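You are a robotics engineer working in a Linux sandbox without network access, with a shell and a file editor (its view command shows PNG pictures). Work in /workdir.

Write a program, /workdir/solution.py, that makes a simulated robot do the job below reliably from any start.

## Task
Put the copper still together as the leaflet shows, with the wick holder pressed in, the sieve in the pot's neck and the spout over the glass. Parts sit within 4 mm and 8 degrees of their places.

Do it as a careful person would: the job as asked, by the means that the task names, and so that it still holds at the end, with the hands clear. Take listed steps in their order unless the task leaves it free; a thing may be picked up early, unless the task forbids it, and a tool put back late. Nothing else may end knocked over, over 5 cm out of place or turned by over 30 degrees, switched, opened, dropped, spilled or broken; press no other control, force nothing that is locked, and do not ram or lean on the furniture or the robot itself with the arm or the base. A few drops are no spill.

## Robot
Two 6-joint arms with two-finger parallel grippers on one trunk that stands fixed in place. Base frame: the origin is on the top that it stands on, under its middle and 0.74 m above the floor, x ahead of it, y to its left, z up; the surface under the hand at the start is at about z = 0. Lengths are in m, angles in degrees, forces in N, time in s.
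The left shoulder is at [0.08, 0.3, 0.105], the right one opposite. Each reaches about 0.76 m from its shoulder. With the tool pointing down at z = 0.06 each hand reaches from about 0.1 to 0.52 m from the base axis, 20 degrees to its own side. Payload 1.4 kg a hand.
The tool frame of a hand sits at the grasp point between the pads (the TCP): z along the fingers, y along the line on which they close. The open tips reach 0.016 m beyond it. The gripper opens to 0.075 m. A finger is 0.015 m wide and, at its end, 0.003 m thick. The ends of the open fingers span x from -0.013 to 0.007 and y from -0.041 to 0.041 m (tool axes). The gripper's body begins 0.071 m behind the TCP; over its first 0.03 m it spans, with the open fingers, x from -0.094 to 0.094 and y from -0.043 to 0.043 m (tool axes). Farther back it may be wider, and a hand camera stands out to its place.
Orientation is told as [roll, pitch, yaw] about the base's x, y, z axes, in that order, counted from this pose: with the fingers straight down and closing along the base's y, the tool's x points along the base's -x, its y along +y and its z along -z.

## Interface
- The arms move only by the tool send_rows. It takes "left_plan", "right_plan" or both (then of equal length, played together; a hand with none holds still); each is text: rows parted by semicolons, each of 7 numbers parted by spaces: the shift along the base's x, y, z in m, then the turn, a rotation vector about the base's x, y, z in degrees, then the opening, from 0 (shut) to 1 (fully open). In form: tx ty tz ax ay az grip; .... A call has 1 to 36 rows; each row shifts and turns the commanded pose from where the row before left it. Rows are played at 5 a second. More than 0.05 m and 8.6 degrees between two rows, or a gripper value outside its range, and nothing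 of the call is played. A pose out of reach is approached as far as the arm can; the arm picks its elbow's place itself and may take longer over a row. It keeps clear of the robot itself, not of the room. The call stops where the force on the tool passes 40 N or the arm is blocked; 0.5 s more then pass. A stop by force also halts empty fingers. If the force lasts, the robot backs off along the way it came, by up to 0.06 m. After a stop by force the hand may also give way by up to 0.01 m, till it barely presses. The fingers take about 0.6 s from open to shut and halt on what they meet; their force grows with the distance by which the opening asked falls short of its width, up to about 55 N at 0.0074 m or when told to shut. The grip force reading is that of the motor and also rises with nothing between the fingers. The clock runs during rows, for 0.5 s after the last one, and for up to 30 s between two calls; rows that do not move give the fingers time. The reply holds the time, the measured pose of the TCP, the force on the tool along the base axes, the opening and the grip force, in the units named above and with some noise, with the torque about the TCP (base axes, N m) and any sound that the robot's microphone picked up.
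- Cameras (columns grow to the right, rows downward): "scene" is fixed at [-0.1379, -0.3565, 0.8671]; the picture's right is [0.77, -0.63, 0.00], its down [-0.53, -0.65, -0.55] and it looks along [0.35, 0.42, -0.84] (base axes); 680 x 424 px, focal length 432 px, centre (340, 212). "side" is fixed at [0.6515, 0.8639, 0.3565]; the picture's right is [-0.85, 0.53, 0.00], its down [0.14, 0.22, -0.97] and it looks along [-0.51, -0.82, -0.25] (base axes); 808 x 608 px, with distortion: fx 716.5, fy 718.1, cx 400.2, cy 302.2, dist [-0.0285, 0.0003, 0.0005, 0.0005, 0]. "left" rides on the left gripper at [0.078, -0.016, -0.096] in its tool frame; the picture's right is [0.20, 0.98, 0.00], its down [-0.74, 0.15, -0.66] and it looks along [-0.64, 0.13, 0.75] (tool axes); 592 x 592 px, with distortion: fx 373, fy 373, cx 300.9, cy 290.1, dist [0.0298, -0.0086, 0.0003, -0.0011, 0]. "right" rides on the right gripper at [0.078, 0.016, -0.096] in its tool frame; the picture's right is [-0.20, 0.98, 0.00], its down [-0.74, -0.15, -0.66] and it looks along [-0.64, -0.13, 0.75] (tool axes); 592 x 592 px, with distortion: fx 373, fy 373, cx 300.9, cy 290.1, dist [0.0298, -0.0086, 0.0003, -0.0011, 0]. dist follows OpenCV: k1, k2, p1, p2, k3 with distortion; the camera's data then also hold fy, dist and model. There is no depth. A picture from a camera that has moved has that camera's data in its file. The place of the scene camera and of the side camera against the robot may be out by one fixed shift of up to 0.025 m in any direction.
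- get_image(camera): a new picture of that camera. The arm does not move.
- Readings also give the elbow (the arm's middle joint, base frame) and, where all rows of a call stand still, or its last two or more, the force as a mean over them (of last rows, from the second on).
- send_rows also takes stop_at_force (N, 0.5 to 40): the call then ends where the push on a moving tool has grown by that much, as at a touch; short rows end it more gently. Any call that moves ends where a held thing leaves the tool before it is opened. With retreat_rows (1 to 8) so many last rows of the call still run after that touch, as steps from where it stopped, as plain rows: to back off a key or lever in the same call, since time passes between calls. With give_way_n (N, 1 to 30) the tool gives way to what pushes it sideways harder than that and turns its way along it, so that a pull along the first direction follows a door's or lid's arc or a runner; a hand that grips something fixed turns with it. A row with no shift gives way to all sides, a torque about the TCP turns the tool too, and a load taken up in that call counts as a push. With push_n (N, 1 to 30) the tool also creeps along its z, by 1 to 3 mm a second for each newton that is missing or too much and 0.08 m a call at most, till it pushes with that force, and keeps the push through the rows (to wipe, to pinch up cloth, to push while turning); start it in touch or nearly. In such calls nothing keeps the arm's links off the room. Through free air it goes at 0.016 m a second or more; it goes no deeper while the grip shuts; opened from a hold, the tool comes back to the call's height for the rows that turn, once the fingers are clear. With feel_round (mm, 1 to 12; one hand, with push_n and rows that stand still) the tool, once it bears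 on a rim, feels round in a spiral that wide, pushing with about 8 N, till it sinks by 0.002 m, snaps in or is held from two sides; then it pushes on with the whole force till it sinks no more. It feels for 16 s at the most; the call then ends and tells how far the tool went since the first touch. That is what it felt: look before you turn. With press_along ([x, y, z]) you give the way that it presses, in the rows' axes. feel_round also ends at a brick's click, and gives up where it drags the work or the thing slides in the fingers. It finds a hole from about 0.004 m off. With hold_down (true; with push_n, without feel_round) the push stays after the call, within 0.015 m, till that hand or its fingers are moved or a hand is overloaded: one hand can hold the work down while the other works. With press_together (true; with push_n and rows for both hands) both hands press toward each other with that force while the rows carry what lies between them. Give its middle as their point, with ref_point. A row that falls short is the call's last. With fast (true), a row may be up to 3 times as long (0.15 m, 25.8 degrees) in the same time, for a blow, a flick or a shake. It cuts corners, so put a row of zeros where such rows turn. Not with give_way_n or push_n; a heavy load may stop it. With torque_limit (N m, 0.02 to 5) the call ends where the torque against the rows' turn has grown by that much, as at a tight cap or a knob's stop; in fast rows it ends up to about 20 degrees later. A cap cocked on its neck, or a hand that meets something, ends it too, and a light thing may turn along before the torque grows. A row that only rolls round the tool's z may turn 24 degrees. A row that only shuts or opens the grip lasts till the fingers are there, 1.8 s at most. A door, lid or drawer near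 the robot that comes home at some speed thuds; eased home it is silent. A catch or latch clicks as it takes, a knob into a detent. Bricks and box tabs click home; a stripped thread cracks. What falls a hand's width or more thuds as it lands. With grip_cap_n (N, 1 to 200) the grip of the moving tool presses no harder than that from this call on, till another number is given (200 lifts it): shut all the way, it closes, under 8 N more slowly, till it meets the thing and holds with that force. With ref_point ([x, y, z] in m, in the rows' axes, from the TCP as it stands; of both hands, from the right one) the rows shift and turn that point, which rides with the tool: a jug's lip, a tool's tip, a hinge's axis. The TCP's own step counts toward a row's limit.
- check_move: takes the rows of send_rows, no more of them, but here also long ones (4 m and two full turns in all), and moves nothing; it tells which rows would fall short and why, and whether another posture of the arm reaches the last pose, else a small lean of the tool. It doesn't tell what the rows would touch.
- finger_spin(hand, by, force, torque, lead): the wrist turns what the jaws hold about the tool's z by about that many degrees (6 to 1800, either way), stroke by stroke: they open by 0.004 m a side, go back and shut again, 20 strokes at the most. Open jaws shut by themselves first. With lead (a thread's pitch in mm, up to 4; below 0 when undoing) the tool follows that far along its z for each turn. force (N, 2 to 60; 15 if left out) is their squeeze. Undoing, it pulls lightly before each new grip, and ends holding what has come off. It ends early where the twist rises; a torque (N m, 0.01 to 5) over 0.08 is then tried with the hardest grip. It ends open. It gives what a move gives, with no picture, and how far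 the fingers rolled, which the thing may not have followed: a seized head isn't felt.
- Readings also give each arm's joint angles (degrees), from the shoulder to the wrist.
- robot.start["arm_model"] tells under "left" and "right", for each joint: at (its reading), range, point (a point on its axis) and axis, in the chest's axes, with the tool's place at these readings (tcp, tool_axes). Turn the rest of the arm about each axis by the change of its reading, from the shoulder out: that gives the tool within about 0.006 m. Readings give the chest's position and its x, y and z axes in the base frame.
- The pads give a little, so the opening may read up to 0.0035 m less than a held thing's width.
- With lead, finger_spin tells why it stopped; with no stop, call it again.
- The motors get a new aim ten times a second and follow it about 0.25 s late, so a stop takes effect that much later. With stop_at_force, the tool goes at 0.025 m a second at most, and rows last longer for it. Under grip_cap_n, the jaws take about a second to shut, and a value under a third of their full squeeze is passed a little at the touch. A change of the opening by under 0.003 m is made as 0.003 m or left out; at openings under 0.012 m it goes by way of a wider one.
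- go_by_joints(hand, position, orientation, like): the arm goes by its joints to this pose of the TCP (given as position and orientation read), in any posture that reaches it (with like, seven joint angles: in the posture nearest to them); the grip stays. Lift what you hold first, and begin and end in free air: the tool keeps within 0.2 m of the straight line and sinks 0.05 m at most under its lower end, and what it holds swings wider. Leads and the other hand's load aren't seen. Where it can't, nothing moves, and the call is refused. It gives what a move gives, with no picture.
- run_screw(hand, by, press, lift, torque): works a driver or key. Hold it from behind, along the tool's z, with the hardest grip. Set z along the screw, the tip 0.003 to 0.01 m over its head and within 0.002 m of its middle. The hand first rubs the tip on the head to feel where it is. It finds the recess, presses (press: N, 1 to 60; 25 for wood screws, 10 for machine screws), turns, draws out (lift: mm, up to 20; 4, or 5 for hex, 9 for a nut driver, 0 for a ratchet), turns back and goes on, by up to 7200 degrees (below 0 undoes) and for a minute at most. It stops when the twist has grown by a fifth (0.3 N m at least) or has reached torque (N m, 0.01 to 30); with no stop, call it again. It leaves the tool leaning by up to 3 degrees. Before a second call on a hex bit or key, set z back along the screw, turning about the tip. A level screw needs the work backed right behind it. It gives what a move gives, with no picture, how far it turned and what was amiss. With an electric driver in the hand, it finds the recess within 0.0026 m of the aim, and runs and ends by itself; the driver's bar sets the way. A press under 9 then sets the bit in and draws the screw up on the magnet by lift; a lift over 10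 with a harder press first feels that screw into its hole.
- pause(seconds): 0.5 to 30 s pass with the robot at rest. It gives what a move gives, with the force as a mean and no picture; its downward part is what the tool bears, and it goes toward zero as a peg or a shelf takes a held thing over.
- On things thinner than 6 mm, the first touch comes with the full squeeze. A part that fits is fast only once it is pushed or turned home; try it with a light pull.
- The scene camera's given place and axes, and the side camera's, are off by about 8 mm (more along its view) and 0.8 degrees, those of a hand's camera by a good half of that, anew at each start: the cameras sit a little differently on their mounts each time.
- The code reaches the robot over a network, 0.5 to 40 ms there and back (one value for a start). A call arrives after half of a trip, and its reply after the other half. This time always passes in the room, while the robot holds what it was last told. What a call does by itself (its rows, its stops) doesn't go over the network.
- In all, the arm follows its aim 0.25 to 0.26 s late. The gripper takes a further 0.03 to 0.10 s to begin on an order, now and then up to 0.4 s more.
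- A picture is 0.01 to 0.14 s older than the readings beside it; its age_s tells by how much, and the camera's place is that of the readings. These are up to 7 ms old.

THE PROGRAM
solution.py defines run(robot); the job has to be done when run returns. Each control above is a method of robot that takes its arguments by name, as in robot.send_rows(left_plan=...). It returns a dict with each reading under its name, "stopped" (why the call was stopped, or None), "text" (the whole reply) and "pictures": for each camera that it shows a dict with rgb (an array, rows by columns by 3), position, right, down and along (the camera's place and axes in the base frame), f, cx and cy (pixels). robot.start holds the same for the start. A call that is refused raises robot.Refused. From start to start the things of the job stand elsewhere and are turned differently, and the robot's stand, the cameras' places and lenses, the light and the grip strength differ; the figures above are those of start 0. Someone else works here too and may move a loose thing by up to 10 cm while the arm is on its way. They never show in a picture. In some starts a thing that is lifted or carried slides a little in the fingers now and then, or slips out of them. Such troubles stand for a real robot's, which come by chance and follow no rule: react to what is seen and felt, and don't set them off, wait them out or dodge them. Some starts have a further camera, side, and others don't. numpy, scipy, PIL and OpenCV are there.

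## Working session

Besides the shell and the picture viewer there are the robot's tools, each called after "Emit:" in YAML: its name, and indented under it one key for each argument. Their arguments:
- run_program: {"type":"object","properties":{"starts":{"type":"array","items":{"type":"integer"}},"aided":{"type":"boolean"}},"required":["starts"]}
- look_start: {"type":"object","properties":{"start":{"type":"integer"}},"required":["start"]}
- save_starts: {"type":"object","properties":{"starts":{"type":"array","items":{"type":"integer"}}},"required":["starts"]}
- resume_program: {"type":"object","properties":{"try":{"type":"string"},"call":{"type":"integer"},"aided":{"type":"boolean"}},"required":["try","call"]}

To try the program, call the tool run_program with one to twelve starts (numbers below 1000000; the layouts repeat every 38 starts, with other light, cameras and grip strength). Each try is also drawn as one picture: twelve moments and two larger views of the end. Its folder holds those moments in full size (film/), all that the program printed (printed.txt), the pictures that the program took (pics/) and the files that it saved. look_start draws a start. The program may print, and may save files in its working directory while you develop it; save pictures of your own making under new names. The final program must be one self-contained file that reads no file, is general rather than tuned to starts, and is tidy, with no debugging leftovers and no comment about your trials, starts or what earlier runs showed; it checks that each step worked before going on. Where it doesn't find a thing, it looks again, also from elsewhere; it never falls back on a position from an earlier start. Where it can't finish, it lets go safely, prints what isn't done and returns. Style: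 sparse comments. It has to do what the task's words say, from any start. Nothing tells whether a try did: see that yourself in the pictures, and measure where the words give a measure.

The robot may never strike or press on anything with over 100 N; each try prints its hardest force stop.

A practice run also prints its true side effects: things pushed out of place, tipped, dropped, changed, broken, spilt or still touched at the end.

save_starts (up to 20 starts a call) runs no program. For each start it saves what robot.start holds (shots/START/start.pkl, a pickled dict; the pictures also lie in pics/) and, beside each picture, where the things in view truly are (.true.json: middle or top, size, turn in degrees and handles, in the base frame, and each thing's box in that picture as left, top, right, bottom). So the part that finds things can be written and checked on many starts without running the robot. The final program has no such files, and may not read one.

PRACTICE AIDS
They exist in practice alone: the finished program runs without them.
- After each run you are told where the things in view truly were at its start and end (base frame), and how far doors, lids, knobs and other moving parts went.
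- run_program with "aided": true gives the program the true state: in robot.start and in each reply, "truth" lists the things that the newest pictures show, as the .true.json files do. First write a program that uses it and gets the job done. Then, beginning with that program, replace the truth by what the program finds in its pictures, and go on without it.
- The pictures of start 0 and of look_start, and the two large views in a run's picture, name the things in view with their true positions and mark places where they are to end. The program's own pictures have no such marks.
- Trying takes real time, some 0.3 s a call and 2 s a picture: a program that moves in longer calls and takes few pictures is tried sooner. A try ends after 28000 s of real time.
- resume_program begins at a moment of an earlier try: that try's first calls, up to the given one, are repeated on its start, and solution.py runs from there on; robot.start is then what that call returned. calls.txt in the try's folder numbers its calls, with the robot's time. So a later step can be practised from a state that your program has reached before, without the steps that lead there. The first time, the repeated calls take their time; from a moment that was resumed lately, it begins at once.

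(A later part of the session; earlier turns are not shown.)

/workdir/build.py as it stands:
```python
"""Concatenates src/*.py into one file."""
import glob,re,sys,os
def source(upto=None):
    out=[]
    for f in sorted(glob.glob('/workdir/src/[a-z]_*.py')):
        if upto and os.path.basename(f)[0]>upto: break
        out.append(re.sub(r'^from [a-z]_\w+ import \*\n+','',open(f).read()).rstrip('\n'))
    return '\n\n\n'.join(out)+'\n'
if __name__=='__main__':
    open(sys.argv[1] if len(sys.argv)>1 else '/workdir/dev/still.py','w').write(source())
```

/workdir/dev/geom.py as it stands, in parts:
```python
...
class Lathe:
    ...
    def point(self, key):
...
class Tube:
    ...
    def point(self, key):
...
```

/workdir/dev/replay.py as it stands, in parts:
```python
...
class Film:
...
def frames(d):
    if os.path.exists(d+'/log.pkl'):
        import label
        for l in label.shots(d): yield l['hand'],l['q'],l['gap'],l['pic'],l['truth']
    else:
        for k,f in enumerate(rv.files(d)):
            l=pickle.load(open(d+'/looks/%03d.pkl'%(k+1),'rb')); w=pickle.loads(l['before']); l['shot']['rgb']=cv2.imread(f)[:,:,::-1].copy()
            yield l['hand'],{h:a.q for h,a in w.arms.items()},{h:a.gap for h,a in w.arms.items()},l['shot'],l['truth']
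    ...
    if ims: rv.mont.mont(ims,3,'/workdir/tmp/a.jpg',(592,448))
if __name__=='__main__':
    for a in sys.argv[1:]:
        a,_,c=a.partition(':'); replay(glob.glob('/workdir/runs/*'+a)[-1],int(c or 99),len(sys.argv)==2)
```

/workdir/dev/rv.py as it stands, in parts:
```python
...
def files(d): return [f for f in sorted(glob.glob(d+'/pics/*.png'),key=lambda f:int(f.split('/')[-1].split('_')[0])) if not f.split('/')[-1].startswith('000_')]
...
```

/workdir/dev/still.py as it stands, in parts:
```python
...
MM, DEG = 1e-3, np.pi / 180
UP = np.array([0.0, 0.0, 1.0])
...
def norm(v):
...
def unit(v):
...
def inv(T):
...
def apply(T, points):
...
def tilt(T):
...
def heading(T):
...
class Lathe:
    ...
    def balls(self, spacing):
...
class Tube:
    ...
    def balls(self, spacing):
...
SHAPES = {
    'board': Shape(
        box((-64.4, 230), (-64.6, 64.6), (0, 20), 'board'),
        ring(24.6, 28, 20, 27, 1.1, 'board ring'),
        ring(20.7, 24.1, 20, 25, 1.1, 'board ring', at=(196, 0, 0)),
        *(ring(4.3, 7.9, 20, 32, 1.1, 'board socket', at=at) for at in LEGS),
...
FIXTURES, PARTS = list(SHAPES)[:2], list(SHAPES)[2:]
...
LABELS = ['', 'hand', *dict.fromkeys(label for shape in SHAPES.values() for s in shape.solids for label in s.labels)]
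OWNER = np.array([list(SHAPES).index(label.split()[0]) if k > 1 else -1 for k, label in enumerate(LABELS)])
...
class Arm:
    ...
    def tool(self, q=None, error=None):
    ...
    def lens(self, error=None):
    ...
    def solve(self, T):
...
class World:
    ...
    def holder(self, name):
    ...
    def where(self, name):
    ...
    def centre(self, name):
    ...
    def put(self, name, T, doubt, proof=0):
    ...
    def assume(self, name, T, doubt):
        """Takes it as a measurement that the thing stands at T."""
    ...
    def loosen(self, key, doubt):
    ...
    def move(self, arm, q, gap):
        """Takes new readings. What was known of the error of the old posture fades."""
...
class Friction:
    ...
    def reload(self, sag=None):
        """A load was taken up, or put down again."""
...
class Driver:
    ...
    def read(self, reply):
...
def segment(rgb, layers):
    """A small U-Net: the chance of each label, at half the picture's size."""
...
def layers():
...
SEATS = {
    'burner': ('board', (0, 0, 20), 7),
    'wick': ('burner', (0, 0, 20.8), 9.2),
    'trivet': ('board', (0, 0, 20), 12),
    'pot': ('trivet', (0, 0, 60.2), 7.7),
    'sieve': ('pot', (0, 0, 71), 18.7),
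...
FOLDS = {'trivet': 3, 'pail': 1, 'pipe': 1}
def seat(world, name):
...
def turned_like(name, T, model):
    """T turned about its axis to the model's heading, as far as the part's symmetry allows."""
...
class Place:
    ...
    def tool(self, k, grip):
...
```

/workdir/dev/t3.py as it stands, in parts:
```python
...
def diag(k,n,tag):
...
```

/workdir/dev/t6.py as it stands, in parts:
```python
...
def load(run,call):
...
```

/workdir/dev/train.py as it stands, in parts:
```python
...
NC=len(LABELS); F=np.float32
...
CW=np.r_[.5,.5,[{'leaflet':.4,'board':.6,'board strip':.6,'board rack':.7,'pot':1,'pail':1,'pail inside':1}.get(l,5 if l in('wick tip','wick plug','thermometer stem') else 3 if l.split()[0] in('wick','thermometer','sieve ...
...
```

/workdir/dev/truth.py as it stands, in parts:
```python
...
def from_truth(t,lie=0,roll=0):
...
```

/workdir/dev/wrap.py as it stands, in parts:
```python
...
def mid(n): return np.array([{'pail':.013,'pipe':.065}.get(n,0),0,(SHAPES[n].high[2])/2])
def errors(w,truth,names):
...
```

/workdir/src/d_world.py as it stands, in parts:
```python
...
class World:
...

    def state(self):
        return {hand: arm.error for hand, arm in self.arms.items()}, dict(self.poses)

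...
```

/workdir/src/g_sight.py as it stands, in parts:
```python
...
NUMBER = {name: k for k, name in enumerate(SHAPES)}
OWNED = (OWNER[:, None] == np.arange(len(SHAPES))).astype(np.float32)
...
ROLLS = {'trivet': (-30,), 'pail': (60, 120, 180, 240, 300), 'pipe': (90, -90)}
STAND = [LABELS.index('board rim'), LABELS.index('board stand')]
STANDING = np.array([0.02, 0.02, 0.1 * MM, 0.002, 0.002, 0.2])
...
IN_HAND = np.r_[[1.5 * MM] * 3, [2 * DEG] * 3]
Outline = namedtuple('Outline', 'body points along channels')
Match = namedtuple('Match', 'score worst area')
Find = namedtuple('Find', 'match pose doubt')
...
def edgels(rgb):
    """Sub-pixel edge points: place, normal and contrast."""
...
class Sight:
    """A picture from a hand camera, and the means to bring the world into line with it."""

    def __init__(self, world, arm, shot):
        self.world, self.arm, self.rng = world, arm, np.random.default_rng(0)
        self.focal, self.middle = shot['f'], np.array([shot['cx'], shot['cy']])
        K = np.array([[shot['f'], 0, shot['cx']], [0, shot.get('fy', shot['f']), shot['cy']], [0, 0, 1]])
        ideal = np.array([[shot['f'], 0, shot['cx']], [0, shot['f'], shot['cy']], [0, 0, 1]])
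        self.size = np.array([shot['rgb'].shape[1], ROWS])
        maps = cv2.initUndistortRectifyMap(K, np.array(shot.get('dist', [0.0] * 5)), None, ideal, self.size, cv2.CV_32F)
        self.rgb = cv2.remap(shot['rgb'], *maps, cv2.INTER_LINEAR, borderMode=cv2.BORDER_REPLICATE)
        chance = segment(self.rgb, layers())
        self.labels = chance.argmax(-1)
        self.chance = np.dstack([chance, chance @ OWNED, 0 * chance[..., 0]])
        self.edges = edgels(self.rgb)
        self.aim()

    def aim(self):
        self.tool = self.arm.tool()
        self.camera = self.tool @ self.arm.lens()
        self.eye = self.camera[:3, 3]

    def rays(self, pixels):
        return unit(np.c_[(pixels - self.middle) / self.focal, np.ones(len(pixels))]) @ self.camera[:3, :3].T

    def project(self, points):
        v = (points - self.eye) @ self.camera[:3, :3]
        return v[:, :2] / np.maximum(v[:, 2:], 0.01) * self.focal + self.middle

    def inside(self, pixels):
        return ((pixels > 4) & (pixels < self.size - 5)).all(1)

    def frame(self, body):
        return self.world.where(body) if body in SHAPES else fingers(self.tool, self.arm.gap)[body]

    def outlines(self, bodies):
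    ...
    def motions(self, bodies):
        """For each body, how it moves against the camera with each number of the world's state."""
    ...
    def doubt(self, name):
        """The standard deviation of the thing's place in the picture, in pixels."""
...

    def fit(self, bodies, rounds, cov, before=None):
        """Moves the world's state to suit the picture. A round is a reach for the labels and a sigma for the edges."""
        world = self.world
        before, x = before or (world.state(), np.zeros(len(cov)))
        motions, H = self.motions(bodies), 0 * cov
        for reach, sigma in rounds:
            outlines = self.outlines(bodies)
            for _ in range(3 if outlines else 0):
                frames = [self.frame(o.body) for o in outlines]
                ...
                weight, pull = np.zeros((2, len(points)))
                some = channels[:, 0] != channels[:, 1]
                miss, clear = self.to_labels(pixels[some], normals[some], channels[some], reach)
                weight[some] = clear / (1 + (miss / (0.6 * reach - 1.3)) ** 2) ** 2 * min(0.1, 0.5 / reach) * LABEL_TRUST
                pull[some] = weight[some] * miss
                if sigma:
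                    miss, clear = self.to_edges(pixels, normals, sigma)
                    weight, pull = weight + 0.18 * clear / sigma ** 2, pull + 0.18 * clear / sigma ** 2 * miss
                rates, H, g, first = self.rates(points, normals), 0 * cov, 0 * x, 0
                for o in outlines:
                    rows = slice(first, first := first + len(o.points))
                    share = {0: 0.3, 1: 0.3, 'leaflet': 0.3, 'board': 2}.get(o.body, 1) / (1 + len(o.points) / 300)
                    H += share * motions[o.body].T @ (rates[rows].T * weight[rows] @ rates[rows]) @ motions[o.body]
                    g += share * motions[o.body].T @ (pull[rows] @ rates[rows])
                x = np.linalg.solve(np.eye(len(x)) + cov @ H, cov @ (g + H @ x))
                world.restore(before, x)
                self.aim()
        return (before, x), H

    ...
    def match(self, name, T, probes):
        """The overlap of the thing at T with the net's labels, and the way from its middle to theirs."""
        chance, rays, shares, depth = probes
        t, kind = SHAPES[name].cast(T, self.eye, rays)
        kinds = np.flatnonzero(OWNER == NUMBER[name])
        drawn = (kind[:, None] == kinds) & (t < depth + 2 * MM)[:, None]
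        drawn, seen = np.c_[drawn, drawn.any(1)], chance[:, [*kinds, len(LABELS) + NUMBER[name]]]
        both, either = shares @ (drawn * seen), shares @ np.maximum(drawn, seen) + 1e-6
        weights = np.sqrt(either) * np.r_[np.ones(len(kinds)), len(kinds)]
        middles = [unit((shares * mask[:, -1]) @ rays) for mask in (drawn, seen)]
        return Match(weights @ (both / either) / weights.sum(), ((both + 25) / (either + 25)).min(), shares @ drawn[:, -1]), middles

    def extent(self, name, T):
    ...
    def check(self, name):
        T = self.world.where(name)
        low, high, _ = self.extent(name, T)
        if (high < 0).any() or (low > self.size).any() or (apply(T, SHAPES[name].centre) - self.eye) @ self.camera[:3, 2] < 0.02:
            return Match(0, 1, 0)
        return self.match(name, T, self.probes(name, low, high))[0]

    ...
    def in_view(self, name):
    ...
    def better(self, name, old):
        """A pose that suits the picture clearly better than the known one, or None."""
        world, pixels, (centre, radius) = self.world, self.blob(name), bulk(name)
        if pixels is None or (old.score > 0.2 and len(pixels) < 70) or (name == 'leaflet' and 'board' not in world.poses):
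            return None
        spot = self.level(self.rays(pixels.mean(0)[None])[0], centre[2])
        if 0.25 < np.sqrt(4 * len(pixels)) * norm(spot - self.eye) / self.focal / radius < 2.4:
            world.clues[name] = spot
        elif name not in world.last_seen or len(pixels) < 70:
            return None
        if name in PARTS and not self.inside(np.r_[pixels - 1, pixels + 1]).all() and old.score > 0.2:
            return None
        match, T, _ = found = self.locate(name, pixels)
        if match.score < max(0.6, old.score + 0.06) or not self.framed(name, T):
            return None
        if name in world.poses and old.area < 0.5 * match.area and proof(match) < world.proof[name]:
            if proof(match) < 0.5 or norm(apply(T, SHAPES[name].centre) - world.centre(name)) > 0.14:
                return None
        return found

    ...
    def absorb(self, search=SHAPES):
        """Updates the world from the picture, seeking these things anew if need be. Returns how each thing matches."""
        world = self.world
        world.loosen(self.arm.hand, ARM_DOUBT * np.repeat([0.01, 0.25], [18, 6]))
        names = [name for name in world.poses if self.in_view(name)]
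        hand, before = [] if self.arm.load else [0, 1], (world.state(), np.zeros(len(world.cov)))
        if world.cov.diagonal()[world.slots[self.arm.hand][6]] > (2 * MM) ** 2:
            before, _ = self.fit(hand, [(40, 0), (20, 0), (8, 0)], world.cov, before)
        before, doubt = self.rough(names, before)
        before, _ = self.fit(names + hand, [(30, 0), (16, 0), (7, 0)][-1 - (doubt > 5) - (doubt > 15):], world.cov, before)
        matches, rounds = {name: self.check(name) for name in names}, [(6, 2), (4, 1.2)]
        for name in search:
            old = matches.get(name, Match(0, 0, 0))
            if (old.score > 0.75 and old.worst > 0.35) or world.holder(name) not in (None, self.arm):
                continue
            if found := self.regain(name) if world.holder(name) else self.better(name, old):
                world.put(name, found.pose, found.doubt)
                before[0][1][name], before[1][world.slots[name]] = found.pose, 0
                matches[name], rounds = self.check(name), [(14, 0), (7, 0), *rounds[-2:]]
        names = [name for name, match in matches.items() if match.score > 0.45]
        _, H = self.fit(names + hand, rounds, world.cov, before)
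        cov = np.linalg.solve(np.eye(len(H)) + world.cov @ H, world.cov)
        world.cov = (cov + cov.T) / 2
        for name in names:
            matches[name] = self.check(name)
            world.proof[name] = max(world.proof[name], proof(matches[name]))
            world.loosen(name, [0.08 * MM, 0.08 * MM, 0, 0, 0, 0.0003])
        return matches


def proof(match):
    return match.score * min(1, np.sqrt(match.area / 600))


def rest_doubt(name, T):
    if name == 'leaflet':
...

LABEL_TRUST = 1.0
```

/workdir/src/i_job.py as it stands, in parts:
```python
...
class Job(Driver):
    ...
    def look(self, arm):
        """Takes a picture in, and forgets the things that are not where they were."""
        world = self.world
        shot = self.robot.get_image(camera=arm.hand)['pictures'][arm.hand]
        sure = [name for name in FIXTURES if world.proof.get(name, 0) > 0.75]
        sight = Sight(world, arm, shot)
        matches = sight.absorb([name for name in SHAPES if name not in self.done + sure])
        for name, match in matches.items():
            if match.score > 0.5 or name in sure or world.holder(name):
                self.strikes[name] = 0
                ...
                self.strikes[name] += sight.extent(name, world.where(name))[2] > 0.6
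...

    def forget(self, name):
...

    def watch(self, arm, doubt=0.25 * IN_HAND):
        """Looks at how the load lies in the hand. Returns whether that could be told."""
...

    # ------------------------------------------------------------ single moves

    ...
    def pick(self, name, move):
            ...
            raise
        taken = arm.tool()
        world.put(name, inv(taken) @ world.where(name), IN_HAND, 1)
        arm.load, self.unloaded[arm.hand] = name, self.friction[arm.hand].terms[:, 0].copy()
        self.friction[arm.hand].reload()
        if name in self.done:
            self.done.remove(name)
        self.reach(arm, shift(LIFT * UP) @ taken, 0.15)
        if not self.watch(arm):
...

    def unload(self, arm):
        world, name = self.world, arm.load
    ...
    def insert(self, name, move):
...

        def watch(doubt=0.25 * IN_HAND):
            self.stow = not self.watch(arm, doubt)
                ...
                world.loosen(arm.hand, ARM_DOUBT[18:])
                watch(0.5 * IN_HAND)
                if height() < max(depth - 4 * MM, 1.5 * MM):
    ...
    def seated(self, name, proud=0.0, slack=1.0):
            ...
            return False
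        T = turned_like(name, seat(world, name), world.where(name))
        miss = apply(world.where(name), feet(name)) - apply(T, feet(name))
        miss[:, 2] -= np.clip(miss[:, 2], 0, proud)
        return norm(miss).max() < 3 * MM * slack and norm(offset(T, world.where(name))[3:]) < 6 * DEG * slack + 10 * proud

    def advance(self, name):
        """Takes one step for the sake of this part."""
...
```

```bash
cd /workdir && awk '/ADVANCE dome/{f=1} f' runs/024_start160/log.txt | grep -v "no way" | head -n 90 | cut -c1-150 | awk '!/pic/ || /dome:/' | head -60
```

```text
ADVANCE dome call 215 t 335 cpu 59
  plan dome left w 19 gap 33 d 4 seat lean 60 60 0.1s
  pic 69 c218 l 0.2s dome:0.89/11155 | colu[ 1.6  1.2 -0.2]/0.0(0.0) dome[0.8 1.9 0. ]/0.0(0.0)
  pic 70 c220 l 0.2s dome:0.88/21595 | colu[ 1.6  1.2 -0.2]/0.0(0.0) dome[0.6 1.2 0. ]/0.0(0.0)
  pic 71 c223 l 1.1s dome:0.83/32067 | colu[ 1.6  1.2 -0.2]/0.0(0.0) dome[0.6 1.3 0. ]/0.0(0.0)
  pic 72 c227 l 0.3s dome:0.83/36382 | colu[ 1.6  1.2 -0.2]/0.0(0.0) dome[-0.1  1.   0.7]/1.1(1.0)
ADVANCE dome call 227 t 355 cpu 61
  plan dome left w 19 gap 33 d 0 seat lean None 61 0.0s
  insert dome 
   STOP stopped in row 13 (left hand): the held thing left the tool; the commanded pose is now the measured one
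   SOUND ['heard: thud']
  drop left
  forget dome
!! the dome has slipped out of the hand
ADVANCE dome call 228 t 358 cpu 61
  pic 77 c238 l 1.6s colu:0.00/0 pot:0.29/1732 pipe:0.41/404 dome:0.69/7959 | colu[ 1.7  1.3 -0.2]/0.0(0.0) dome[1.2 0.1 0.4]/71.3(70.0)
  plan dome left w 19 gap 33 d 4 seat lean 37 105 0.1s
  pic 78 c240 l 1.0s colu:0.80/4297 pipe:0.47/451 wick:0.22/160 dome:0.46/14315 | colu[ 1.7  1.3 -0.2]/0.0(0.0) dome[ 1.4 -0.1 -0.5]/70.5(70.0)
  pic 79 c242 l 1.6s colu:0.00/0 pot:0.33/2618 pipe:0.19/285 coil:0.21/179 dome:0.31/27632 | colu[ 1.6  1.3 -0.2]/0.0(0.0) dome[ 1.4 -0.1 -0.5]/70.5(7
  pic 80 c245 l 1.7s colu:0.00/0 triv:0.45/2211 pot:0.27/1230 wick:0.37/371 coil:0.20/242 dome:0.26/48121 | colu[ 1.6  1.3 -0.2]/0.0(0.0) dome[ 1.4 -0
  forget pail
  pic 81 c250 l 0.6s colu:0.00/0 pail:0.09/1431 dome:0.15/51957 | colu[ 1.6  1.3 -0.2]/0.0(0.0) dome[ 1.   0.4 -0.5]/70.7(69.0)
  pic 82 c251 l 0.6s colu:0.00/0 wick:0.47/970 dome:0.20/54408 | colu[ 1.6  1.3 -0.2]/0.0(0.0) dome[ 0.9  0.5 -0.6]/70.7(69.0)
  release left 
  forget pipe
  pic 83 c255 l 1.9s colu:0.00/0 pot:0.30/1996 pipe:0.14/211 coil:0.19/180 dome:0.28/27495 | colu[ 1.6  1.3 -0.2]/0.0(0.0) dome[ 0.3 -1.5 -0.5]/70.4(7
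!! the dome is not held well
ADVANCE dome call 255 t 399 cpu 74
  pic 84 c257 r 0.9s dome:0.00/0 pail:0.35/966 | colu[ 1.6  1.3 -0.2]/0.0(0.0) dome[ 0.3 -1.5 -0.5]/70.4(70.0)
  plan dome left w 19 gap 33 d 9 seat lean 20 90 0.1s
  pic 85 c260 l 1.1s colu:0.02/764 coil:0.37/487 dome:0.63/14488 pipe:0.49/425 | colu[ 1.6  1.2 -0.2]/0.0(0.0) dome[ 1.2 -0.2 -1.3]/69.9(70.0)
  pic 86 c262 l 1.7s colu:0.00/0 wick:0.48/428 coil:0.30/532 dome:0.27/23820 pail:0.42/2271 | colu[ 1.6  1.2 -0.2]/0.0(0.0) dome[ 1.2 -0.2 -1.3]/69.9(
  pic 87 c266 l 2.4s colu:0.00/0 triv:0.47/2566 coil:0.41/679 dome:0.31/35723 pail:0.44/1521 | colu[ 1.6  1.2 -0.2]/0.0(0.0) dome[ 1.2 -0.1 -1.3]/69.9
  pic 88 c275 l 0.6s colu:0.00/0 dome:0.28/45103 pail:0.16/1141 | colu[ 1.6  1.2 -0.2]/0.0(0.0) dome[-0.4 -1.2 -1. ]/70.1(69.0)
  pic 89 c276 l 0.6s colu:0.00/0 dome:0.32/38516 pail:0.18/1158 | colu[ 1.6  1.2 -0.2]/0.0(0.0) dome[-0.4 -1.2 -1.1]/70.0(69.0)
  release left 
  forget dome
  pic 90 c280 l 2.6s colu:0.00/0 wick:0.43/475 coil:0.41/693 dome:0.06/24404 pail:0.38/2101 | colu[ 1.6  1.2 -0.2]/0.0(0.0)
!! the dome is not held well
ADVANCE dome call 280 t 435 cpu 85
  forget pail
!! the left arm was stopped: out of reach
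  forget glass
```

```bash
cd /workdir/dev && python3 rv.py 024_start152 167,168,175,179,183,187 both thermometer 60
```

```text
(no output)
```

View /workdir/tmp/a.jpg

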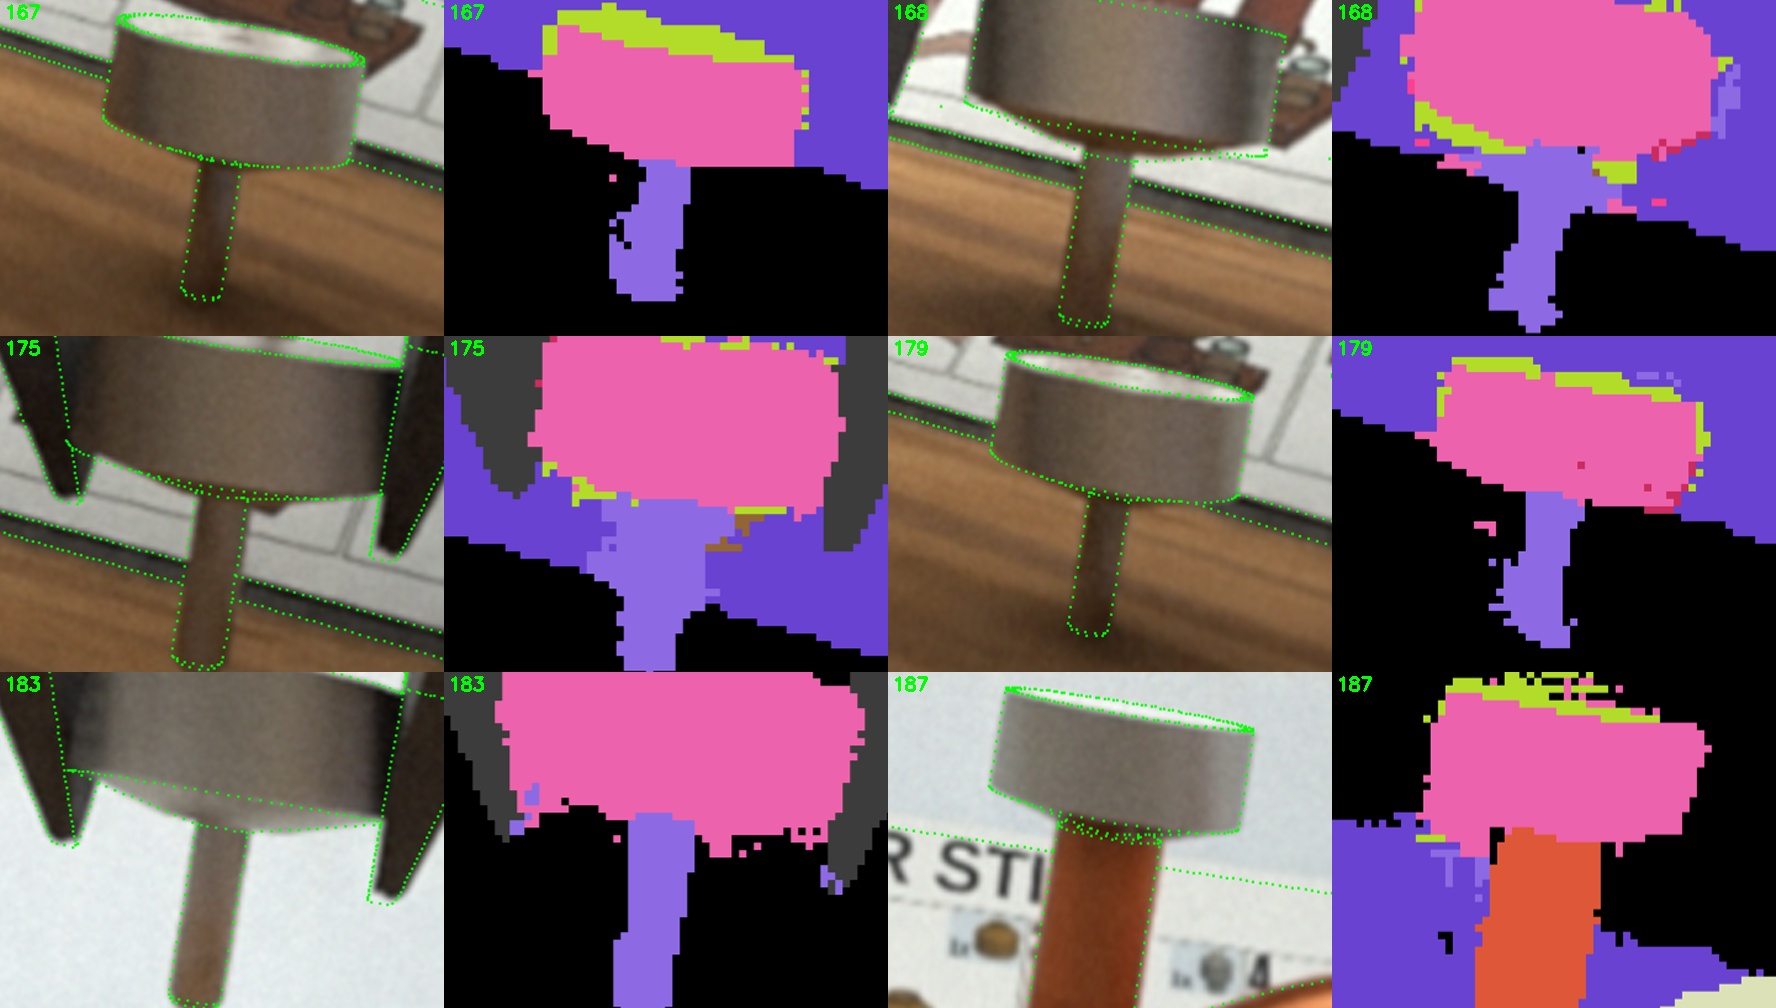

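```bash
cd /workdir/dev && cat > cal.py <<'E'
"""cal.py IN OUT ALPHA: takes the training's class weights out of the last bias"""
from train import *
W=pickle.load(open(sys.argv[1],'rb')); W[-1][-1]-=float(sys.argv[3])*np.log(CW[:NC]); pickle.dump(W,open(sys.argv[2],'wb'))
E
for a in 0.5 1; do python3 cal.py ../data/w.pkl ../tmp/c.pkl $a; python3 ev.py ../tmp/c.pkl '../data/val/*.pkl'; done; python3 ev.py ../tmp/c.pkl '../data/s4[0-3].pkl' '../data/j023_start149.pkl'
```

```text
204 boar 0.92/0.77/17 leaf 0.93/0.82/18 burn 0.83/0.26/4 wick 0.71/0.39/4 triv 0.69/0.26/18 pot 0.89/0.37/6 siev 0.87/0.57/2 colu 0.88/0.58/4 dome 0.89/0.18/5 glas 0.84/0.48/5 pail 0.91/0.29/11 coil 0.66/0.49/2 pipe 0.78/0.57/16 ther 0.61/0.28/4
204 boar 0.92/0.77/16 leaf 0.93/0.82/21 burn 0.84/0.25/4 wick 0.68/0.42/3 triv 0.68/0.24/14 pot 0.89/0.39/5 siev 0.87/0.55/2 colu 0.88/0.57/4 dome 0.89/0.15/2 glas 0.85/0.46/4 pail 0.92/0.30/11 coil 0.64/0.47/2 pipe 0.77/0.57/12 ther 0.66/0.26/2
286 boar 0.92/0.78/18 leaf 0.92/0.78/26 burn 0.86/0.63/5 wick 0.69/0.26/3 triv 0.73/0.27/15 pot 0.89/0.23/5 siev 0.84/0.60/0 colu 0.91/0.43/3 dome 0.86/0.20/8 glas 0.89/0.69/10 pail 0.87/0.50/9 coil 0.72/0.52/5 pipe 0.75/0.36/8 ther 0.72/0.26/10
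```

```bash
cd /workdir && python3 - <<'E'
import re
p='src/g_sight.py'; s=open(p).read()
s=s.replace("""        chance = segment(self.rgb, layers())
        self.labels = chance.argmax(-1)
        self.chance = np.dstack([chance, chance @ OWNED, 0 * chance[..., 0]])
        self.edges = edgels(self.rgb)
        self.aim()
""","""        self.aim()
        chance = segment(self.rgb, layers()) * self.expected(seated)[..., OWNER]
        chance /= chance.sum(-1, keepdims=True)
        self.labels = chance.argmax(-1)
        self.chance = np.dstack([chance, chance @ OWNED, 0 * chance[..., 0]])
        self.edges = edgels(self.rgb)

    def expected(self, seated):
        \"\"\"How likely each thing is at each of the net's pixels: a well known part hardly shows up elsewhere.\"\"\"
        world, odds = self.world, np.ones((len(SHAPES) + 1, *self.size[::-1] // 2), np.float32)
        for name in PARTS:
            if world.proof.get(name, 0) > 0.55 and not world.holder(name):
                odds[NUMBER[name]] = 0.01 if name in seated else 0.15
                if self.in_view(name):
                    pixels = self.project(apply(world.where(name), SHAPES[name].balls[:, :3]))
                    hull = cv2.convexHull((pixels / 2).astype(np.int32))
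                    cv2.fillConvexPoly(odds[NUMBER[name]], hull, 1)
                    cv2.polylines(odds[NUMBER[name]], [hull], True, 1, int(min(20 + 3 * self.doubt(name), 200)))
        return odds.transpose(1, 2, 0)
""")
s=s.replace("def __init__(self, world, arm, shot):","def __init__(self, world, arm, shot, seated=()):")
old=s[s.index("                rates, H, g, first = self.rates(points, normals)"):s.index("                x = np.linalg.solve(np.eye(len(x)) + cov @ H, cov @ (g + H @ x))")]
new="""                near = 1 / (1 + (MISFIT[0] * self.focal / norm(points - self.eye)) ** 2)
                rates, H, g, first = self.rates(points, normals), 0 * cov, 0 * x, 0
                for o in outlines:
                    rows = slice(first, first := first + len(o.points))
                    share = {0: 0.3, 1: 0.3, 'leaflet': 0.3, 'board': 2}.get(o.body, 1) / (1 + len(o.points) / 300) * near[rows]
                    h = rates[rows].T * share * weight[rows] @ rates[rows]
                    cap = motions[o.body].T @ np.linalg.inv(np.eye(6) + h @ self.misfit(points[rows].mean(0)) * (sigma > 0))
                    H, g = H + cap @ h @ motions[o.body], g + cap @ (share * pull[rows] @ rates[rows])
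"""
s=s.replace(old,new)
s=s.replace("""    def fit(self, bodies""","""    def misfit(self, middle):
        \"\"\"The covariance of the false motion that faults of a model make up, chiefly along the line of sight.\"\"\"
        shifts = np.c_[np.r_[MISFIT[1] * np.eye(3), [MISFIT[2] * (middle - self.eye)]], np.zeros((4, 3))]
        modes = np.r_[shifts, MISFIT[3] * np.c_[np.cross(middle, np.eye(3)), np.eye(3)]]
        return modes.T @ modes

    def fit(self, bodies""")
s=s.replace("LABEL_TRUST = 1.0","LABEL_TRUST = 1.0\nMISFIT = [0.2 * MM, 0.15 * MM, 0.015, 0.1 * DEG]")
open(p,'w').write(s)

p='src/i_job.py'; s=open(p).read()
s=s.replace("sight = Sight(world, arm, shot)","sight = Sight(world, arm, shot, self.done)")
s=s.replace("""        taken = arm.tool()
        world.put(name, inv(taken) @ world.where(name), IN_HAND, 1)
        arm.load, self.unloaded[arm.hand] = name, self.friction[arm.hand].terms[:, 0].copy()
        self.friction[arm.hand].reload()
        if name in self.done:
            self.done.remove(name)
""","""        taken = arm.tool()
        self.load(arm, name)
""")
s=s.replace("""    def unload(self, arm):""","""    def load(self, arm, name):
        self.world.put(name, inv(arm.tool()) @ self.world.where(name), IN_HAND, 1)
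        arm.load, self.unloaded[arm.hand] = name, self.friction[arm.hand].terms[:, 0].copy()
        self.friction[arm.hand].reload()

    def unload(self, arm):""")
s=s.replace("""            T = turned_like(name, seat(world, name), world.where(name))
            world.assume(name, T, [MM, MM, 0.5 * MM, 0.03, 0.03, 1] if name == 'coil' else [MM, MM, 0.3 * MM, 0.005, 0.005, 1])
            self.done.append(name)
""","""            self.accept(name)
""")
s=s.replace("""    def advance(self, name):""","""    def accept(self, name):
        T = turned_like(name, seat(self.world, name), self.world.where(name))
        self.world.assume(name, T, [MM, MM, 0.5 * MM, 0.03, 0.03, 1] if name == 'coil' else [MM, MM, 0.3 * MM, 0.005, 0.005, 1])
        self.done.append(name)

    def advance(self, name):""")
open(p,'w').write(s)
E
python3 build.py; cd dev; python3 cal.py ../data/ema.pkl ../data/w.pkl 0.7
cat > re2.py <<'E'
"""re2.py RUN... : replays the estimator over a run; errors of the held part against its base near the seat"""
from replay import *
import collections
def basis(n,known,first):
    b=SEATS[n][0]
    if b=='board': return lambda w:w.poses['board'][:3,3],np.array(first['pipe']['centre'])*[1,1,0]+(-.1397,.3603,0)
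    return lambda w:apply(w.where(b),mid(b)),np.array(known[b]['centre'])
def replay(d,out,start=0,verbose=False):
    j=Job(Film()); w=j.world; known={}; first={}; prev=None; F=rv.files(d); lost=collections.Counter(); forget=j.forget
    def f(n): lost[n]+=1; forget(n)
    j.forget=f
    for k,file in enumerate(F):
        l=pickle.load(open(d+'/looks/%03d.pkl'%(k+1),'rb')); wb=pickle.loads(l['before']); l['shot']['rgb']=cv2.imread(file)[:,:,::-1].copy()
        for h,a in wb.arms.items():
            me=w.arms[h]; pa=prev.arms[h] if prev else a
            if pa.load and pa.load!=a.load and me.load:
                if pa.load in wb.poses: w.move(me,pa.solve(wb.poses[pa.load]@inv(prev.poses[pa.load])),pa.gap); j.unload(me)
                else: j.forget(j.unload(me))
            if a.load and pa.load!=a.load and a.load in w.poses:
                w.move(me,pa.solve(prev.poses[a.load]@inv(wb.poses[a.load])),a.gap); j.load(me,a.load)
            w.move(me,a.q,a.gap)
        for n in l['done']:
            if n not in j.done and n in w.poses and SEATS[n][0] in w.poses: j.accept(n)
        arm=w.arms[l['hand']]
        if arm.load and prev and prev.arms[arm.hand].load:
            s=w.slots[arm.load]; j.unsettle(arm,np.sqrt(max(wb.cov[s[5],s[5]]-prev.cov[s[5],s[5]],0))/DEG/2)
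        j.robot.shot=l['shot']; m=j.look(arm); prev=pickle.loads(l['after'])
        tr={NAMES[t['name']]:t for t in l['truth'] or [] if t['name'] in NAMES}; known.update(tr); first={**tr,**first}; n=next((a.load for a in w.arms.values() if a.load),None)
        if n in tr:
            out['score '+n].append(m[n].score if n in m else 0)
            if SEATS[n][0] in w.poses and 'pipe' in first and norm((w.where(n)-seat(w,n))[:2,3])<.006 and tilt(w.where(n))<.1:
                f,c=basis(n,known,first); e=1e3*(apply(w.where(n),mid(n))-f(w)-(tr[n]['centre']-c)); los=unit((w.centre(n)-(arm.tool()@arm.lens())[:3,3])*[1,1,0])
                out[n].append([e@los,e@np.cross(UP,los),e[2]])
                if verbose: builtins.print(k+1,n,np.array(out[n][-1]),'%.2f'%m[n].score)
    out['lost'].append(dict(lost))
if __name__=='__main__':
    exec(os.environ.get('SET',''),still.__dict__); out=collections.defaultdict(list); t=time.process_time()
    for a in sys.argv[1:]:
        for d in sorted(glob.glob('/workdir/runs/'+a)): replay(d,out,verbose='V' in os.environ)
    for n in PARTS:
        if out[n]: E=np.array(out[n]); builtins.print('%-12s%3d'%(n,len(E)),'mean',E.mean(0),'rms',np.sqrt((E**2).mean(0)),'max',abs(E).max(0),'score %.2f %.2f'%tuple(np.percentile(out['score '+n],[0,50])))
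    E=np.concatenate([out[n] for n in PARTS if out[n]]); builtins.print('all rms',np.sqrt((E**2).mean(0)).round(2).tolist(),out['lost'],'%.0fs'%(time.process_time()-t))
E
cd .. && python3 - <<'E'
p='src/i_job.py'; s=open(p).read()
old=s[s.index("    def watch(self, arm, doubt"):s.index("    # ------------------------------------------------------------ single moves")]
new='''    def unsettle(self, arm, doubt):
        self.world.loosen(arm.load, doubt * IN_HAND)

    def watch(self, arm, doubt=0.25):
        """Looks at how the load lies in the hand. Returns whether that could be told."""
        for scale in (1, 8):
            self.unsettle(arm, scale * doubt)
            score = self.look(arm).get(arm.load, Match(0, 0, 0)).score
            if score > 0.65:
                break
        return score > 0.4

'''
s=s.replace(old,new).replace("def watch(doubt=0.25 * IN_HAND):","def watch(doubt=0.25):").replace("watch(0.5 * IN_HAND)","watch(0.5)")
open(p,'w').write(s)
E
python3 build.py; cd dev; (SET='MISFIT[:]=[0,0,0,0]' python3 re2.py '024_start15[258]' '024_start163' > ../tmp/r0.txt 2>&1 &); python3 re2.py '024_start15[258]' '024_start163'; sleep 5; cat ../tmp/r0.txt
```

```text
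burner       12 mean [ 0.3 -0.1 -0. ] rms [0.6 0.5 0.3] max [1.2 1.1 0.5] score 0.00 0.91
wick         28 mean [ 1.5 -0.1  0.1] rms [1.7 0.5 0.5] max [3.2 1.4 1.4] score 0.07 0.76
trivet       12 mean [ 0.2  0.5 -0. ] rms [0.7 0.6 0.5] max [1.2 0.9 1.1] score 0.79 0.88
pot          14 mean [-0.1  0.1  0.4] rms [0.4 0.3 0.6] max [0.8 0.6 1.4] score 0.92 0.95
sieve        12 mean [ 1.  -0.1 -0.2] rms [1.2 0.5 0.4] max [2.3 1.  0.7] score 0.77 0.88
column       15 mean [ 0.2  0.1 -0.2] rms [0.7 0.4 0.4] max [1.7 1.  0.7] score 0.00 0.86
dome         14 mean [0.3 0.2 0.2] rms [0.8 0.5 0.5] max [1.6 1.2 0.9] score 0.00 0.90
glass        62 mean [-1.1  0.6  0.9] rms [1.4 1.1 1.1] max [3.1 2.7 2. ] score 0.70 0.80
pail         18 mean [1.  3.7 0.1] rms [9.3 9.8 1. ] max [14.  17.8  2.2] score 0.88 0.93
coil         46 mean [-8.  -6.   0.5] rms [10.2  7.8  1.2] max [17.6 12.6  3.2] score 0.00 0.73
pipe         70 mean [-1.8  0.5 -0.5] rms [2.2 0.8 0.6] max [4.9 1.8 1.4] score 0.67 0.78
thermometer   4 mean [ 2.1 -0.5  0.4] rms [2.1 0.6 0.4] max [2.3 0.9 0.5] score 0.60 0.67
all rms [4.76, 3.9, 0.82] [{'sieve': 1, 'thermometer': 1}, {'sieve': 1, 'glass': 3, 'pipe': 1, 'thermometer': 1}, {'glass': 2, 'thermometer': 1}, {'wick': 1, 'column': 2}] 365s
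burner       12 mean [ 0.2 -0.1  0.2] rms [0.6 0.4 0.4] max [0.8 1.1 0.7] score 0.00 0.91
wick         28 mean [ 1.6 -0.1  0.1] rms [1.8 0.4 0.4] max [3.4 1.  1.4] score 0.06 0.76
trivet       12 mean [-0.1  0.4  0.2] rms [0.3 0.6 0.4] max [0.5 1.  0.7] score 0.80 0.87
pot          14 mean [-0.8  0.   0.6] rms [0.9 0.4 0.7] max [1.7 0.7 1.4] score 0.93 0.96
sieve        12 mean [ 1.1 -0.  -0.2] rms [1.2 0.5 0.4] max [2.3 1.  0.6] score 0.79 0.89
column       15 mean [ 0.5  0.1 -0.3] rms [0.7 0.4 0.4] max [1.3 0.9 0.8] score 0.00 0.85
dome         14 mean [-0.1  0.2  0.2] rms [0.5 0.5 0.5] max [0.9 1.1 0.9] score 0.00 0.90
glass        62 mean [-1.9  0.8  1.1] rms [2.3 1.3 1.3] max [3.9 3.  2.1] score 0.69 0.80
pail         17 mean [0.8 2.4 0.8] rms [9.1 7.8 1. ] max [14.3 13.4  1.6] score 0.88 0.93
coil         46 mean [-7.8 -5.5  0.3] rms [9.4 7.3 1.1] max [14.8 12.8  2.8] score 0.00 0.73
pipe         71 mean [-2.5  0.5 -0.4] rms [2.8 0.8 0.6] max [5.3 1.8 1.3] score 0.69 0.77
thermometer   4 mean [ 2.2 -0.4  0.6] rms [2.3 0.6 0.7] max [2.7 0.9 0.8] score 0.58 0.64
all rms [4.59, 3.46, 0.86] [{'sieve': 1, 'thermometer': 1}, {'sieve': 1, 'glass': 2, 'thermometer': 1}, {'glass': 2, 'thermometer': 1}, {'wick': 1, 'column': 2}] 350s
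```

```bash
cd /workdir/dev && cat > q5.py <<'E'
from wrap import *
import sys
for d in sorted(glob.glob('/workdir/runs/'+sys.argv[1])):
    prev=None
    for f in sorted(glob.glob(d+'/looks/*')):
        l=pickle.load(open(f,'rb')); wb=pickle.loads(l['before']); w=pickle.loads(l['after']); a=w.arms[l['hand']]; n=a.load
        if n and n in wb.poses and wb.holder(n):
            D=w.poses[n]@inv(wb.poses[n]); p=np.array([0,0,.005]); dp=1e3*(apply(D,p)-p); dr=Rotation.from_matrix(D[:3,:3]).as_rotvec(); ax=w.poses[n][:3,2]
            if n not in FOLDS: dr=dr-ax*(ax@dr)
            if norm(dp)>2.5 or norm(dr)>4*DEG: print(d[-3:],f[-7:-4],n[:6],'first' if not(prev and prev.holder(n)) else '     ','dp',dp,'rot',dr/DEG,'down',-a.tool()[2,:3],errors(w,l['truth'],[n]))
        prev=w
E
python3 q5.py '02[34]_*' | cut -c1-150 | head -70
```

```text
116 040 pot       dp [-2.8 -1.4  0.1] rot [-0.5  1.4  0.4] down [ 0.6 -0.   0.8] pot[-0.2  0.1  0.2]/1.9(2.0)
121 016 wick       dp [-1.5 -1.5 -1.8] rot [ 0.2 -0.  -0.7] down [-0.3 -0.   1. ] wick[ 0.1 -0.8  0.2]/89.8(90.0)
126 012 burner       dp [-0.2  2.8  0.6] rot [ 0.4 -0.3 -0. ] down [0. 0. 1.] burn[-0.   0.4 -0. ]/0.5(1.0)
126 080 pail first dp [-0.2 -1.6 -2.6] rot [-2.   0.8 -0.6] down [-0.2 -0.   1. ] pail[ 0.1 -0.1  0.5]/2.8(3.0)
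131 110 coil       dp [ 0.7 -3.9  0.8] rot [-0.2  0.5  1.4] down [ 1.  -0.   0.1] coil[ 0.9 -1.  -0.5]/1.3(2.0)
142 017 pail       dp [-2.7 -0.6 -0.2] rot [ 0.6  1.2 -0.5] down [0.1 0.  1. ] pail[ 0.6 -0.3  0.2]/1.1(1.0)
149 081 pail first dp [ 0.2 -1.5 -2.1] rot [-1.   0.5  0.2] down [ 0.3 -0.   1. ] pail[-0.3 -0.1  0.4]/1.2(1.0)
152 083 dome first dp [-2.4  3.4 -0.1] rot [ 0.2  0.4 -0.2] down [ 0.7 -0.   0.7] dome[ 2.6 -0.6  0.8]/1.4(2.0)
152 135 pipe first dp [ 2.8 -0.5 -2.4] rot [ 0.9 -0.7  0.3] down [0.5 0.8 0.2] pipe[ 0.5 -6.6 -2.2]/1.5(1.0)
153 090 pail first dp [ 2.7 -0.3 -1.4] rot [-1.1  0.1 -0.7] down [ 0.4 -0.   0.9] pail[-4.1 -3.3  0.9]/0.8(1.0)
155 039 wick       dp [ 7.9  1.9 -9.5] rot [-1.1  9.7  2.1] down [ 0.9 -0.   0.5] wick[-8.1 -7.8 -3.2]/10.0(1.0)
155 041 wick       dp [-2.  -0.4  1.5] rot [-0.2  1.2  0.4] down [0.9 0.  0.3] wick[-6.5 -1.  -3. ]/1.3(9.0)
158 161 pail first dp [ 3.  -1.5 -1.6] rot [ 0.1 -0.4 -0.1] down [ 0.4 -0.   0.9] pail[-7.5 -2.7 -0.4]/0.3(0.0)
158 221 pipe first dp [ 2.5 -2.8 -0.9] rot [-0.7 -0.4  0.8] down [0.4 0.8 0.3] pipe[-0.2 -3.5  0.7]/1.9(2.0)
160 142 dome       dp [0.4 1.2 2.2] rot [ 0.3 -2.4  1.2] down [0.1 0.  1. ] dome[-0.  -1.2  2.2]/83.0(108.0)
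163 097 pail first dp [ 3.1 -0.4 -1.4] rot [-0.3 -0.1  0.1] down [ 0.4 -0.   0.9] pail[0.4 0.3 0.8]/1.3(1.0)
163 105 coil first dp [-1.5  1.3  1.2] rot [0.  8.8 0.8] down [0.1 0.6 0.8] coil[ 0.3 -0.7  1. ]/97.5(97.0)
163 120 pipe first dp [-1.1 -4.2  2. ] rot [-1.7 -0.5 -0.7] down [0.3 0.8 0.4] pipe[ 2.4 -1.5  1.1]/2.6(4.0)
```

```bash
cd /workdir && python3 - <<'E'
p='src/g_sight.py'; s=open(p).read()
s=s.replace("Match = namedtuple('Match', 'score worst area')","Match = namedtuple('Match', 'score worst area proof', defaults=(0, 0, 0, 0))")
s=s.replace("Match(0, 0, 0)","Match()").replace("return Match(0, 1, 0)","return Match(worst=1)")
s=s.replace("""        return Match(weights @ (both / either) / weights.sum(), ((both + 25) / (either + 25)).min(), shares @ drawn[:, -1]), middles
""","""        score, area = weights @ (both / either) / weights.sum(), shares @ drawn[:, -1]
        shown = min([1, area / 600, *(both * both / either)[kinds == SPOUT] / 50])
        return Match(score, ((both + 25) / (either + 25)).min(), area, score * np.sqrt(shown)), middles
""")
s=s.replace("STAND = [LABELS","SPOUT, STAND = LABELS.index('pail spout'), [LABELS")
s=s.replace("""def proof(match):
    return match.score * min(1, np.sqrt(match.area / 600))


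""","")
s=s.replace("proof(match)","match.proof").replace("proof(matches[name])","matches[name].proof")
open(p,'w').write(s)
p='src/d_world.py'; s=open(p).read()
s=s.replace("""    def state(self):""","""    def shake(self, name, point, shifts, turns):
        \"\"\"Adds doubt as to the thing's pose: these shifts, and these turns about a point.\"\"\"
        modes = np.r_[np.c_[shifts, 0 * shifts], np.c_[np.cross(turns, self.poses[name][:3, 3] - point), turns]]
        self.cov[np.ix_(self.slots[name], self.slots[name])] += modes.T @ modes

    def state(self):""")
open(p,'w').write(s)
p='src/i_job.py'; s=open(p).read()
s=s.replace("Match(0, 0, 0)","Match()")
s=s.replace("""        self.world.loosen(arm.load, doubt * IN_HAND)
""","""        \"\"\"The load may have slid down or swung between the pads.\"\"\"
        shifts = np.r_[SLIDE[0] * np.eye(3), SLIDE[1] * arm.tool()[2:3, :3] * [1, 0, 1]]
        self.world.shake(arm.load, 5 * MM * UP, doubt * shifts, doubt * DEG * np.diag([1.2, 2, 1.2]))
""")
s=s.replace("""        self.world.put(name, inv(arm.tool()) @ self.world.where(name), IN_HAND, 1)
""","""        self.world.put(name, inv(arm.tool()) @ self.world.where(name), np.repeat([SLIDE[2], 0.3 * DEG], 3), 1)
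        self.world.shake(name, 5 * MM * UP, np.diag([0, 1.5 * MM, 0]), 1.5 * DEG * np.eye(3))
""")
s=s.replace("CELLS = ","SLIDE = [0.25 * MM, 1.5 * MM, 0.5 * MM]\nCELLS = ")
open(p,'w').write(s)
p='dev/re2.py'; s=open(p).read()
s=s.replace("out['score '+n].append(m[n].score if n in m else 0)","sc=m[n].score if n in m else 0; out['score '+n].append(sc)\n            if sc<.45: builtins.print(d[-3:],k+1,n,'score %.2f'%sc,errors(w,l['truth'],[n]))")
s=s.replace("    return lambda w:apply(w.where(b),mid(b)),np.array(known[b]['centre'])","    if b=='pail': return lambda w:w.where(b)[:3,3],from_truth(known[b])[:3,3]\n    return lambda w:apply(w.where(b),mid(b)),np.array(known[b]['centre'])")
s=s.replace("if verbose: builtins","if n=='pail': out[n][-1]=list(1e3*(w.where(n)[:3,3]-f(w)-from_truth(tr[n])[:3,3]+c)@np.c_[los,np.cross(UP,los),UP]); out['yaw'].append((heading(w.where(n))/DEG-tr[n]['yaw']+180)%360-180)\n                if verbose: builtins")
s=s.replace("out['lost'],","out['lost'],np.array(out['yaw']).round(),")
open(p,'w').write(s)
E
python3 build.py; cd dev; (python3 re2.py '024_start15[37]' '024_start161' > ../tmp/r0.txt 2>&1 &); python3 re2.py '024_start15[258]' '024_start163'; sleep 5; cat ../tmp/r0.txt
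```

```text
Traceback (most recent call last):
  File "/workdir/dev/re2.py", line 42, in <module>
    for d in sorted(glob.glob('/workdir/runs/'+a)): replay(d,out,verbose='V' in os.environ)
                                                    ~~~~~~^^^^^^^^^^^^^^^^^^^^^^^^^^^^^^^^^
  File "/workdir/dev/re2.py", line 28, in replay
    j.robot.shot=l['shot']; m=j.look(arm); prev=pickle.loads(l['after'])
                              ~~~~~~^^^^^
  File "/workdir/dev/still.py", line 1867, in look
    matches = sight.absorb([name for name in SHAPES if name not in self.done + sure])
  File "/workdir/dev/still.py", line 1480, in absorb
    if found := self.regain(name) if world.holder(name) else self.better(name, old):
                                                             ~~~~~~~~~~~^^^^^^^^^^^
  File "/workdir/dev/still.py", line 1450, in better
    match, T, _ = found = self.locate(name, pixels)
                          ~~~~~~~~~~~^^^^^^^^^^^^^^
  File "/workdir/dev/still.py", line 1388, in locate
    for T in self.guesses(name, some, floor, pixels, probes)]
             ~~~~~~~~~~~~^^^^^^^^^^^^^^^^^^^^^^^^^^^^^^^^^^^
  File "/workdir/dev/still.py", line 1357, in guesses
    found.append((self.match(name, T, probes)[0].score, T))
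                  ~~~~~~~~~~^^^^^^^^^^^^^^^^^
  File "/workdir/dev/still.py", line 1308, in match
    shown = min([1, area / 600, *(both * both / either)[kinds == SPOUT] / 50])
                                 ~~~~~~~~~~~~~~~~~~~~~~^^^^^^^^^^^^^^^^
IndexError: boolean index did not match indexed array along axis 0; size of axis is 8 but size of corresponding boolean axis is 7Traceback (most recent call last):
  File "/workdir/dev/re2.py", line 42, in <module>
    for d in sorted(glob.glob('/workdir/runs/'+a)): replay(d,out,verbose='V' in os.environ)
                                                    ~~~~~~^^^^^^^^^^^^^^^^^^^^^^^^^^^^^^^^^
  File "/workdir/dev/re2.py", line 28, in replay
    j.robot.shot=l['shot']; m=j.look(arm); prev=pickle.loads(l['after'])
                              ~~~~~~^^^^^
  File "/workdir/dev/still.py", line 1867, in look
    matches = sight.absorb([name for name in SHAPES if name not in self.done + sure])
  File "/workdir/dev/still.py", line 1480, in absorb
    if found := self.regain(name) if world.holder(name) else self.better(name, old):
                                                             ~~~~~~~~~~~^^^^^^^^^^^
  File "/workdir/dev/still.py", line 1450, in better
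    match, T, _ = found = self.locate(name, pixels)
                          ~~~~~~~~~~~^^^^^^^^^^^^^^
  File "/workdir/dev/still.py", line 1388, in locate
    for T in self.guesses(name, some, floor, pixels, probes)]
             ~~~~~~~~~~~~^^^^^^^^^^^^^^^^^^^^^^^^^^^^^^^^^^^
  File "/workdir/dev/still.py", line 1357, in guesses
    found.append((self.match(name, T, probes)[0].score, T))
                  ~~~~~~~~~~^^^^^^^^^^^^^^^^^
  File "/workdir/dev/still.py", line 1308, in match
    shown = min([1, area / 600, *(both * both / either)[kinds == SPOUT] / 50])
                                 ~~~~~~~~~~~~~~~~~~~~~~^^^^^^^^^^^^^^^^
IndexError: boolean index did not match indexed array along axis 0; size of axis is 8 but size of corresponding boolean axis is 7
```

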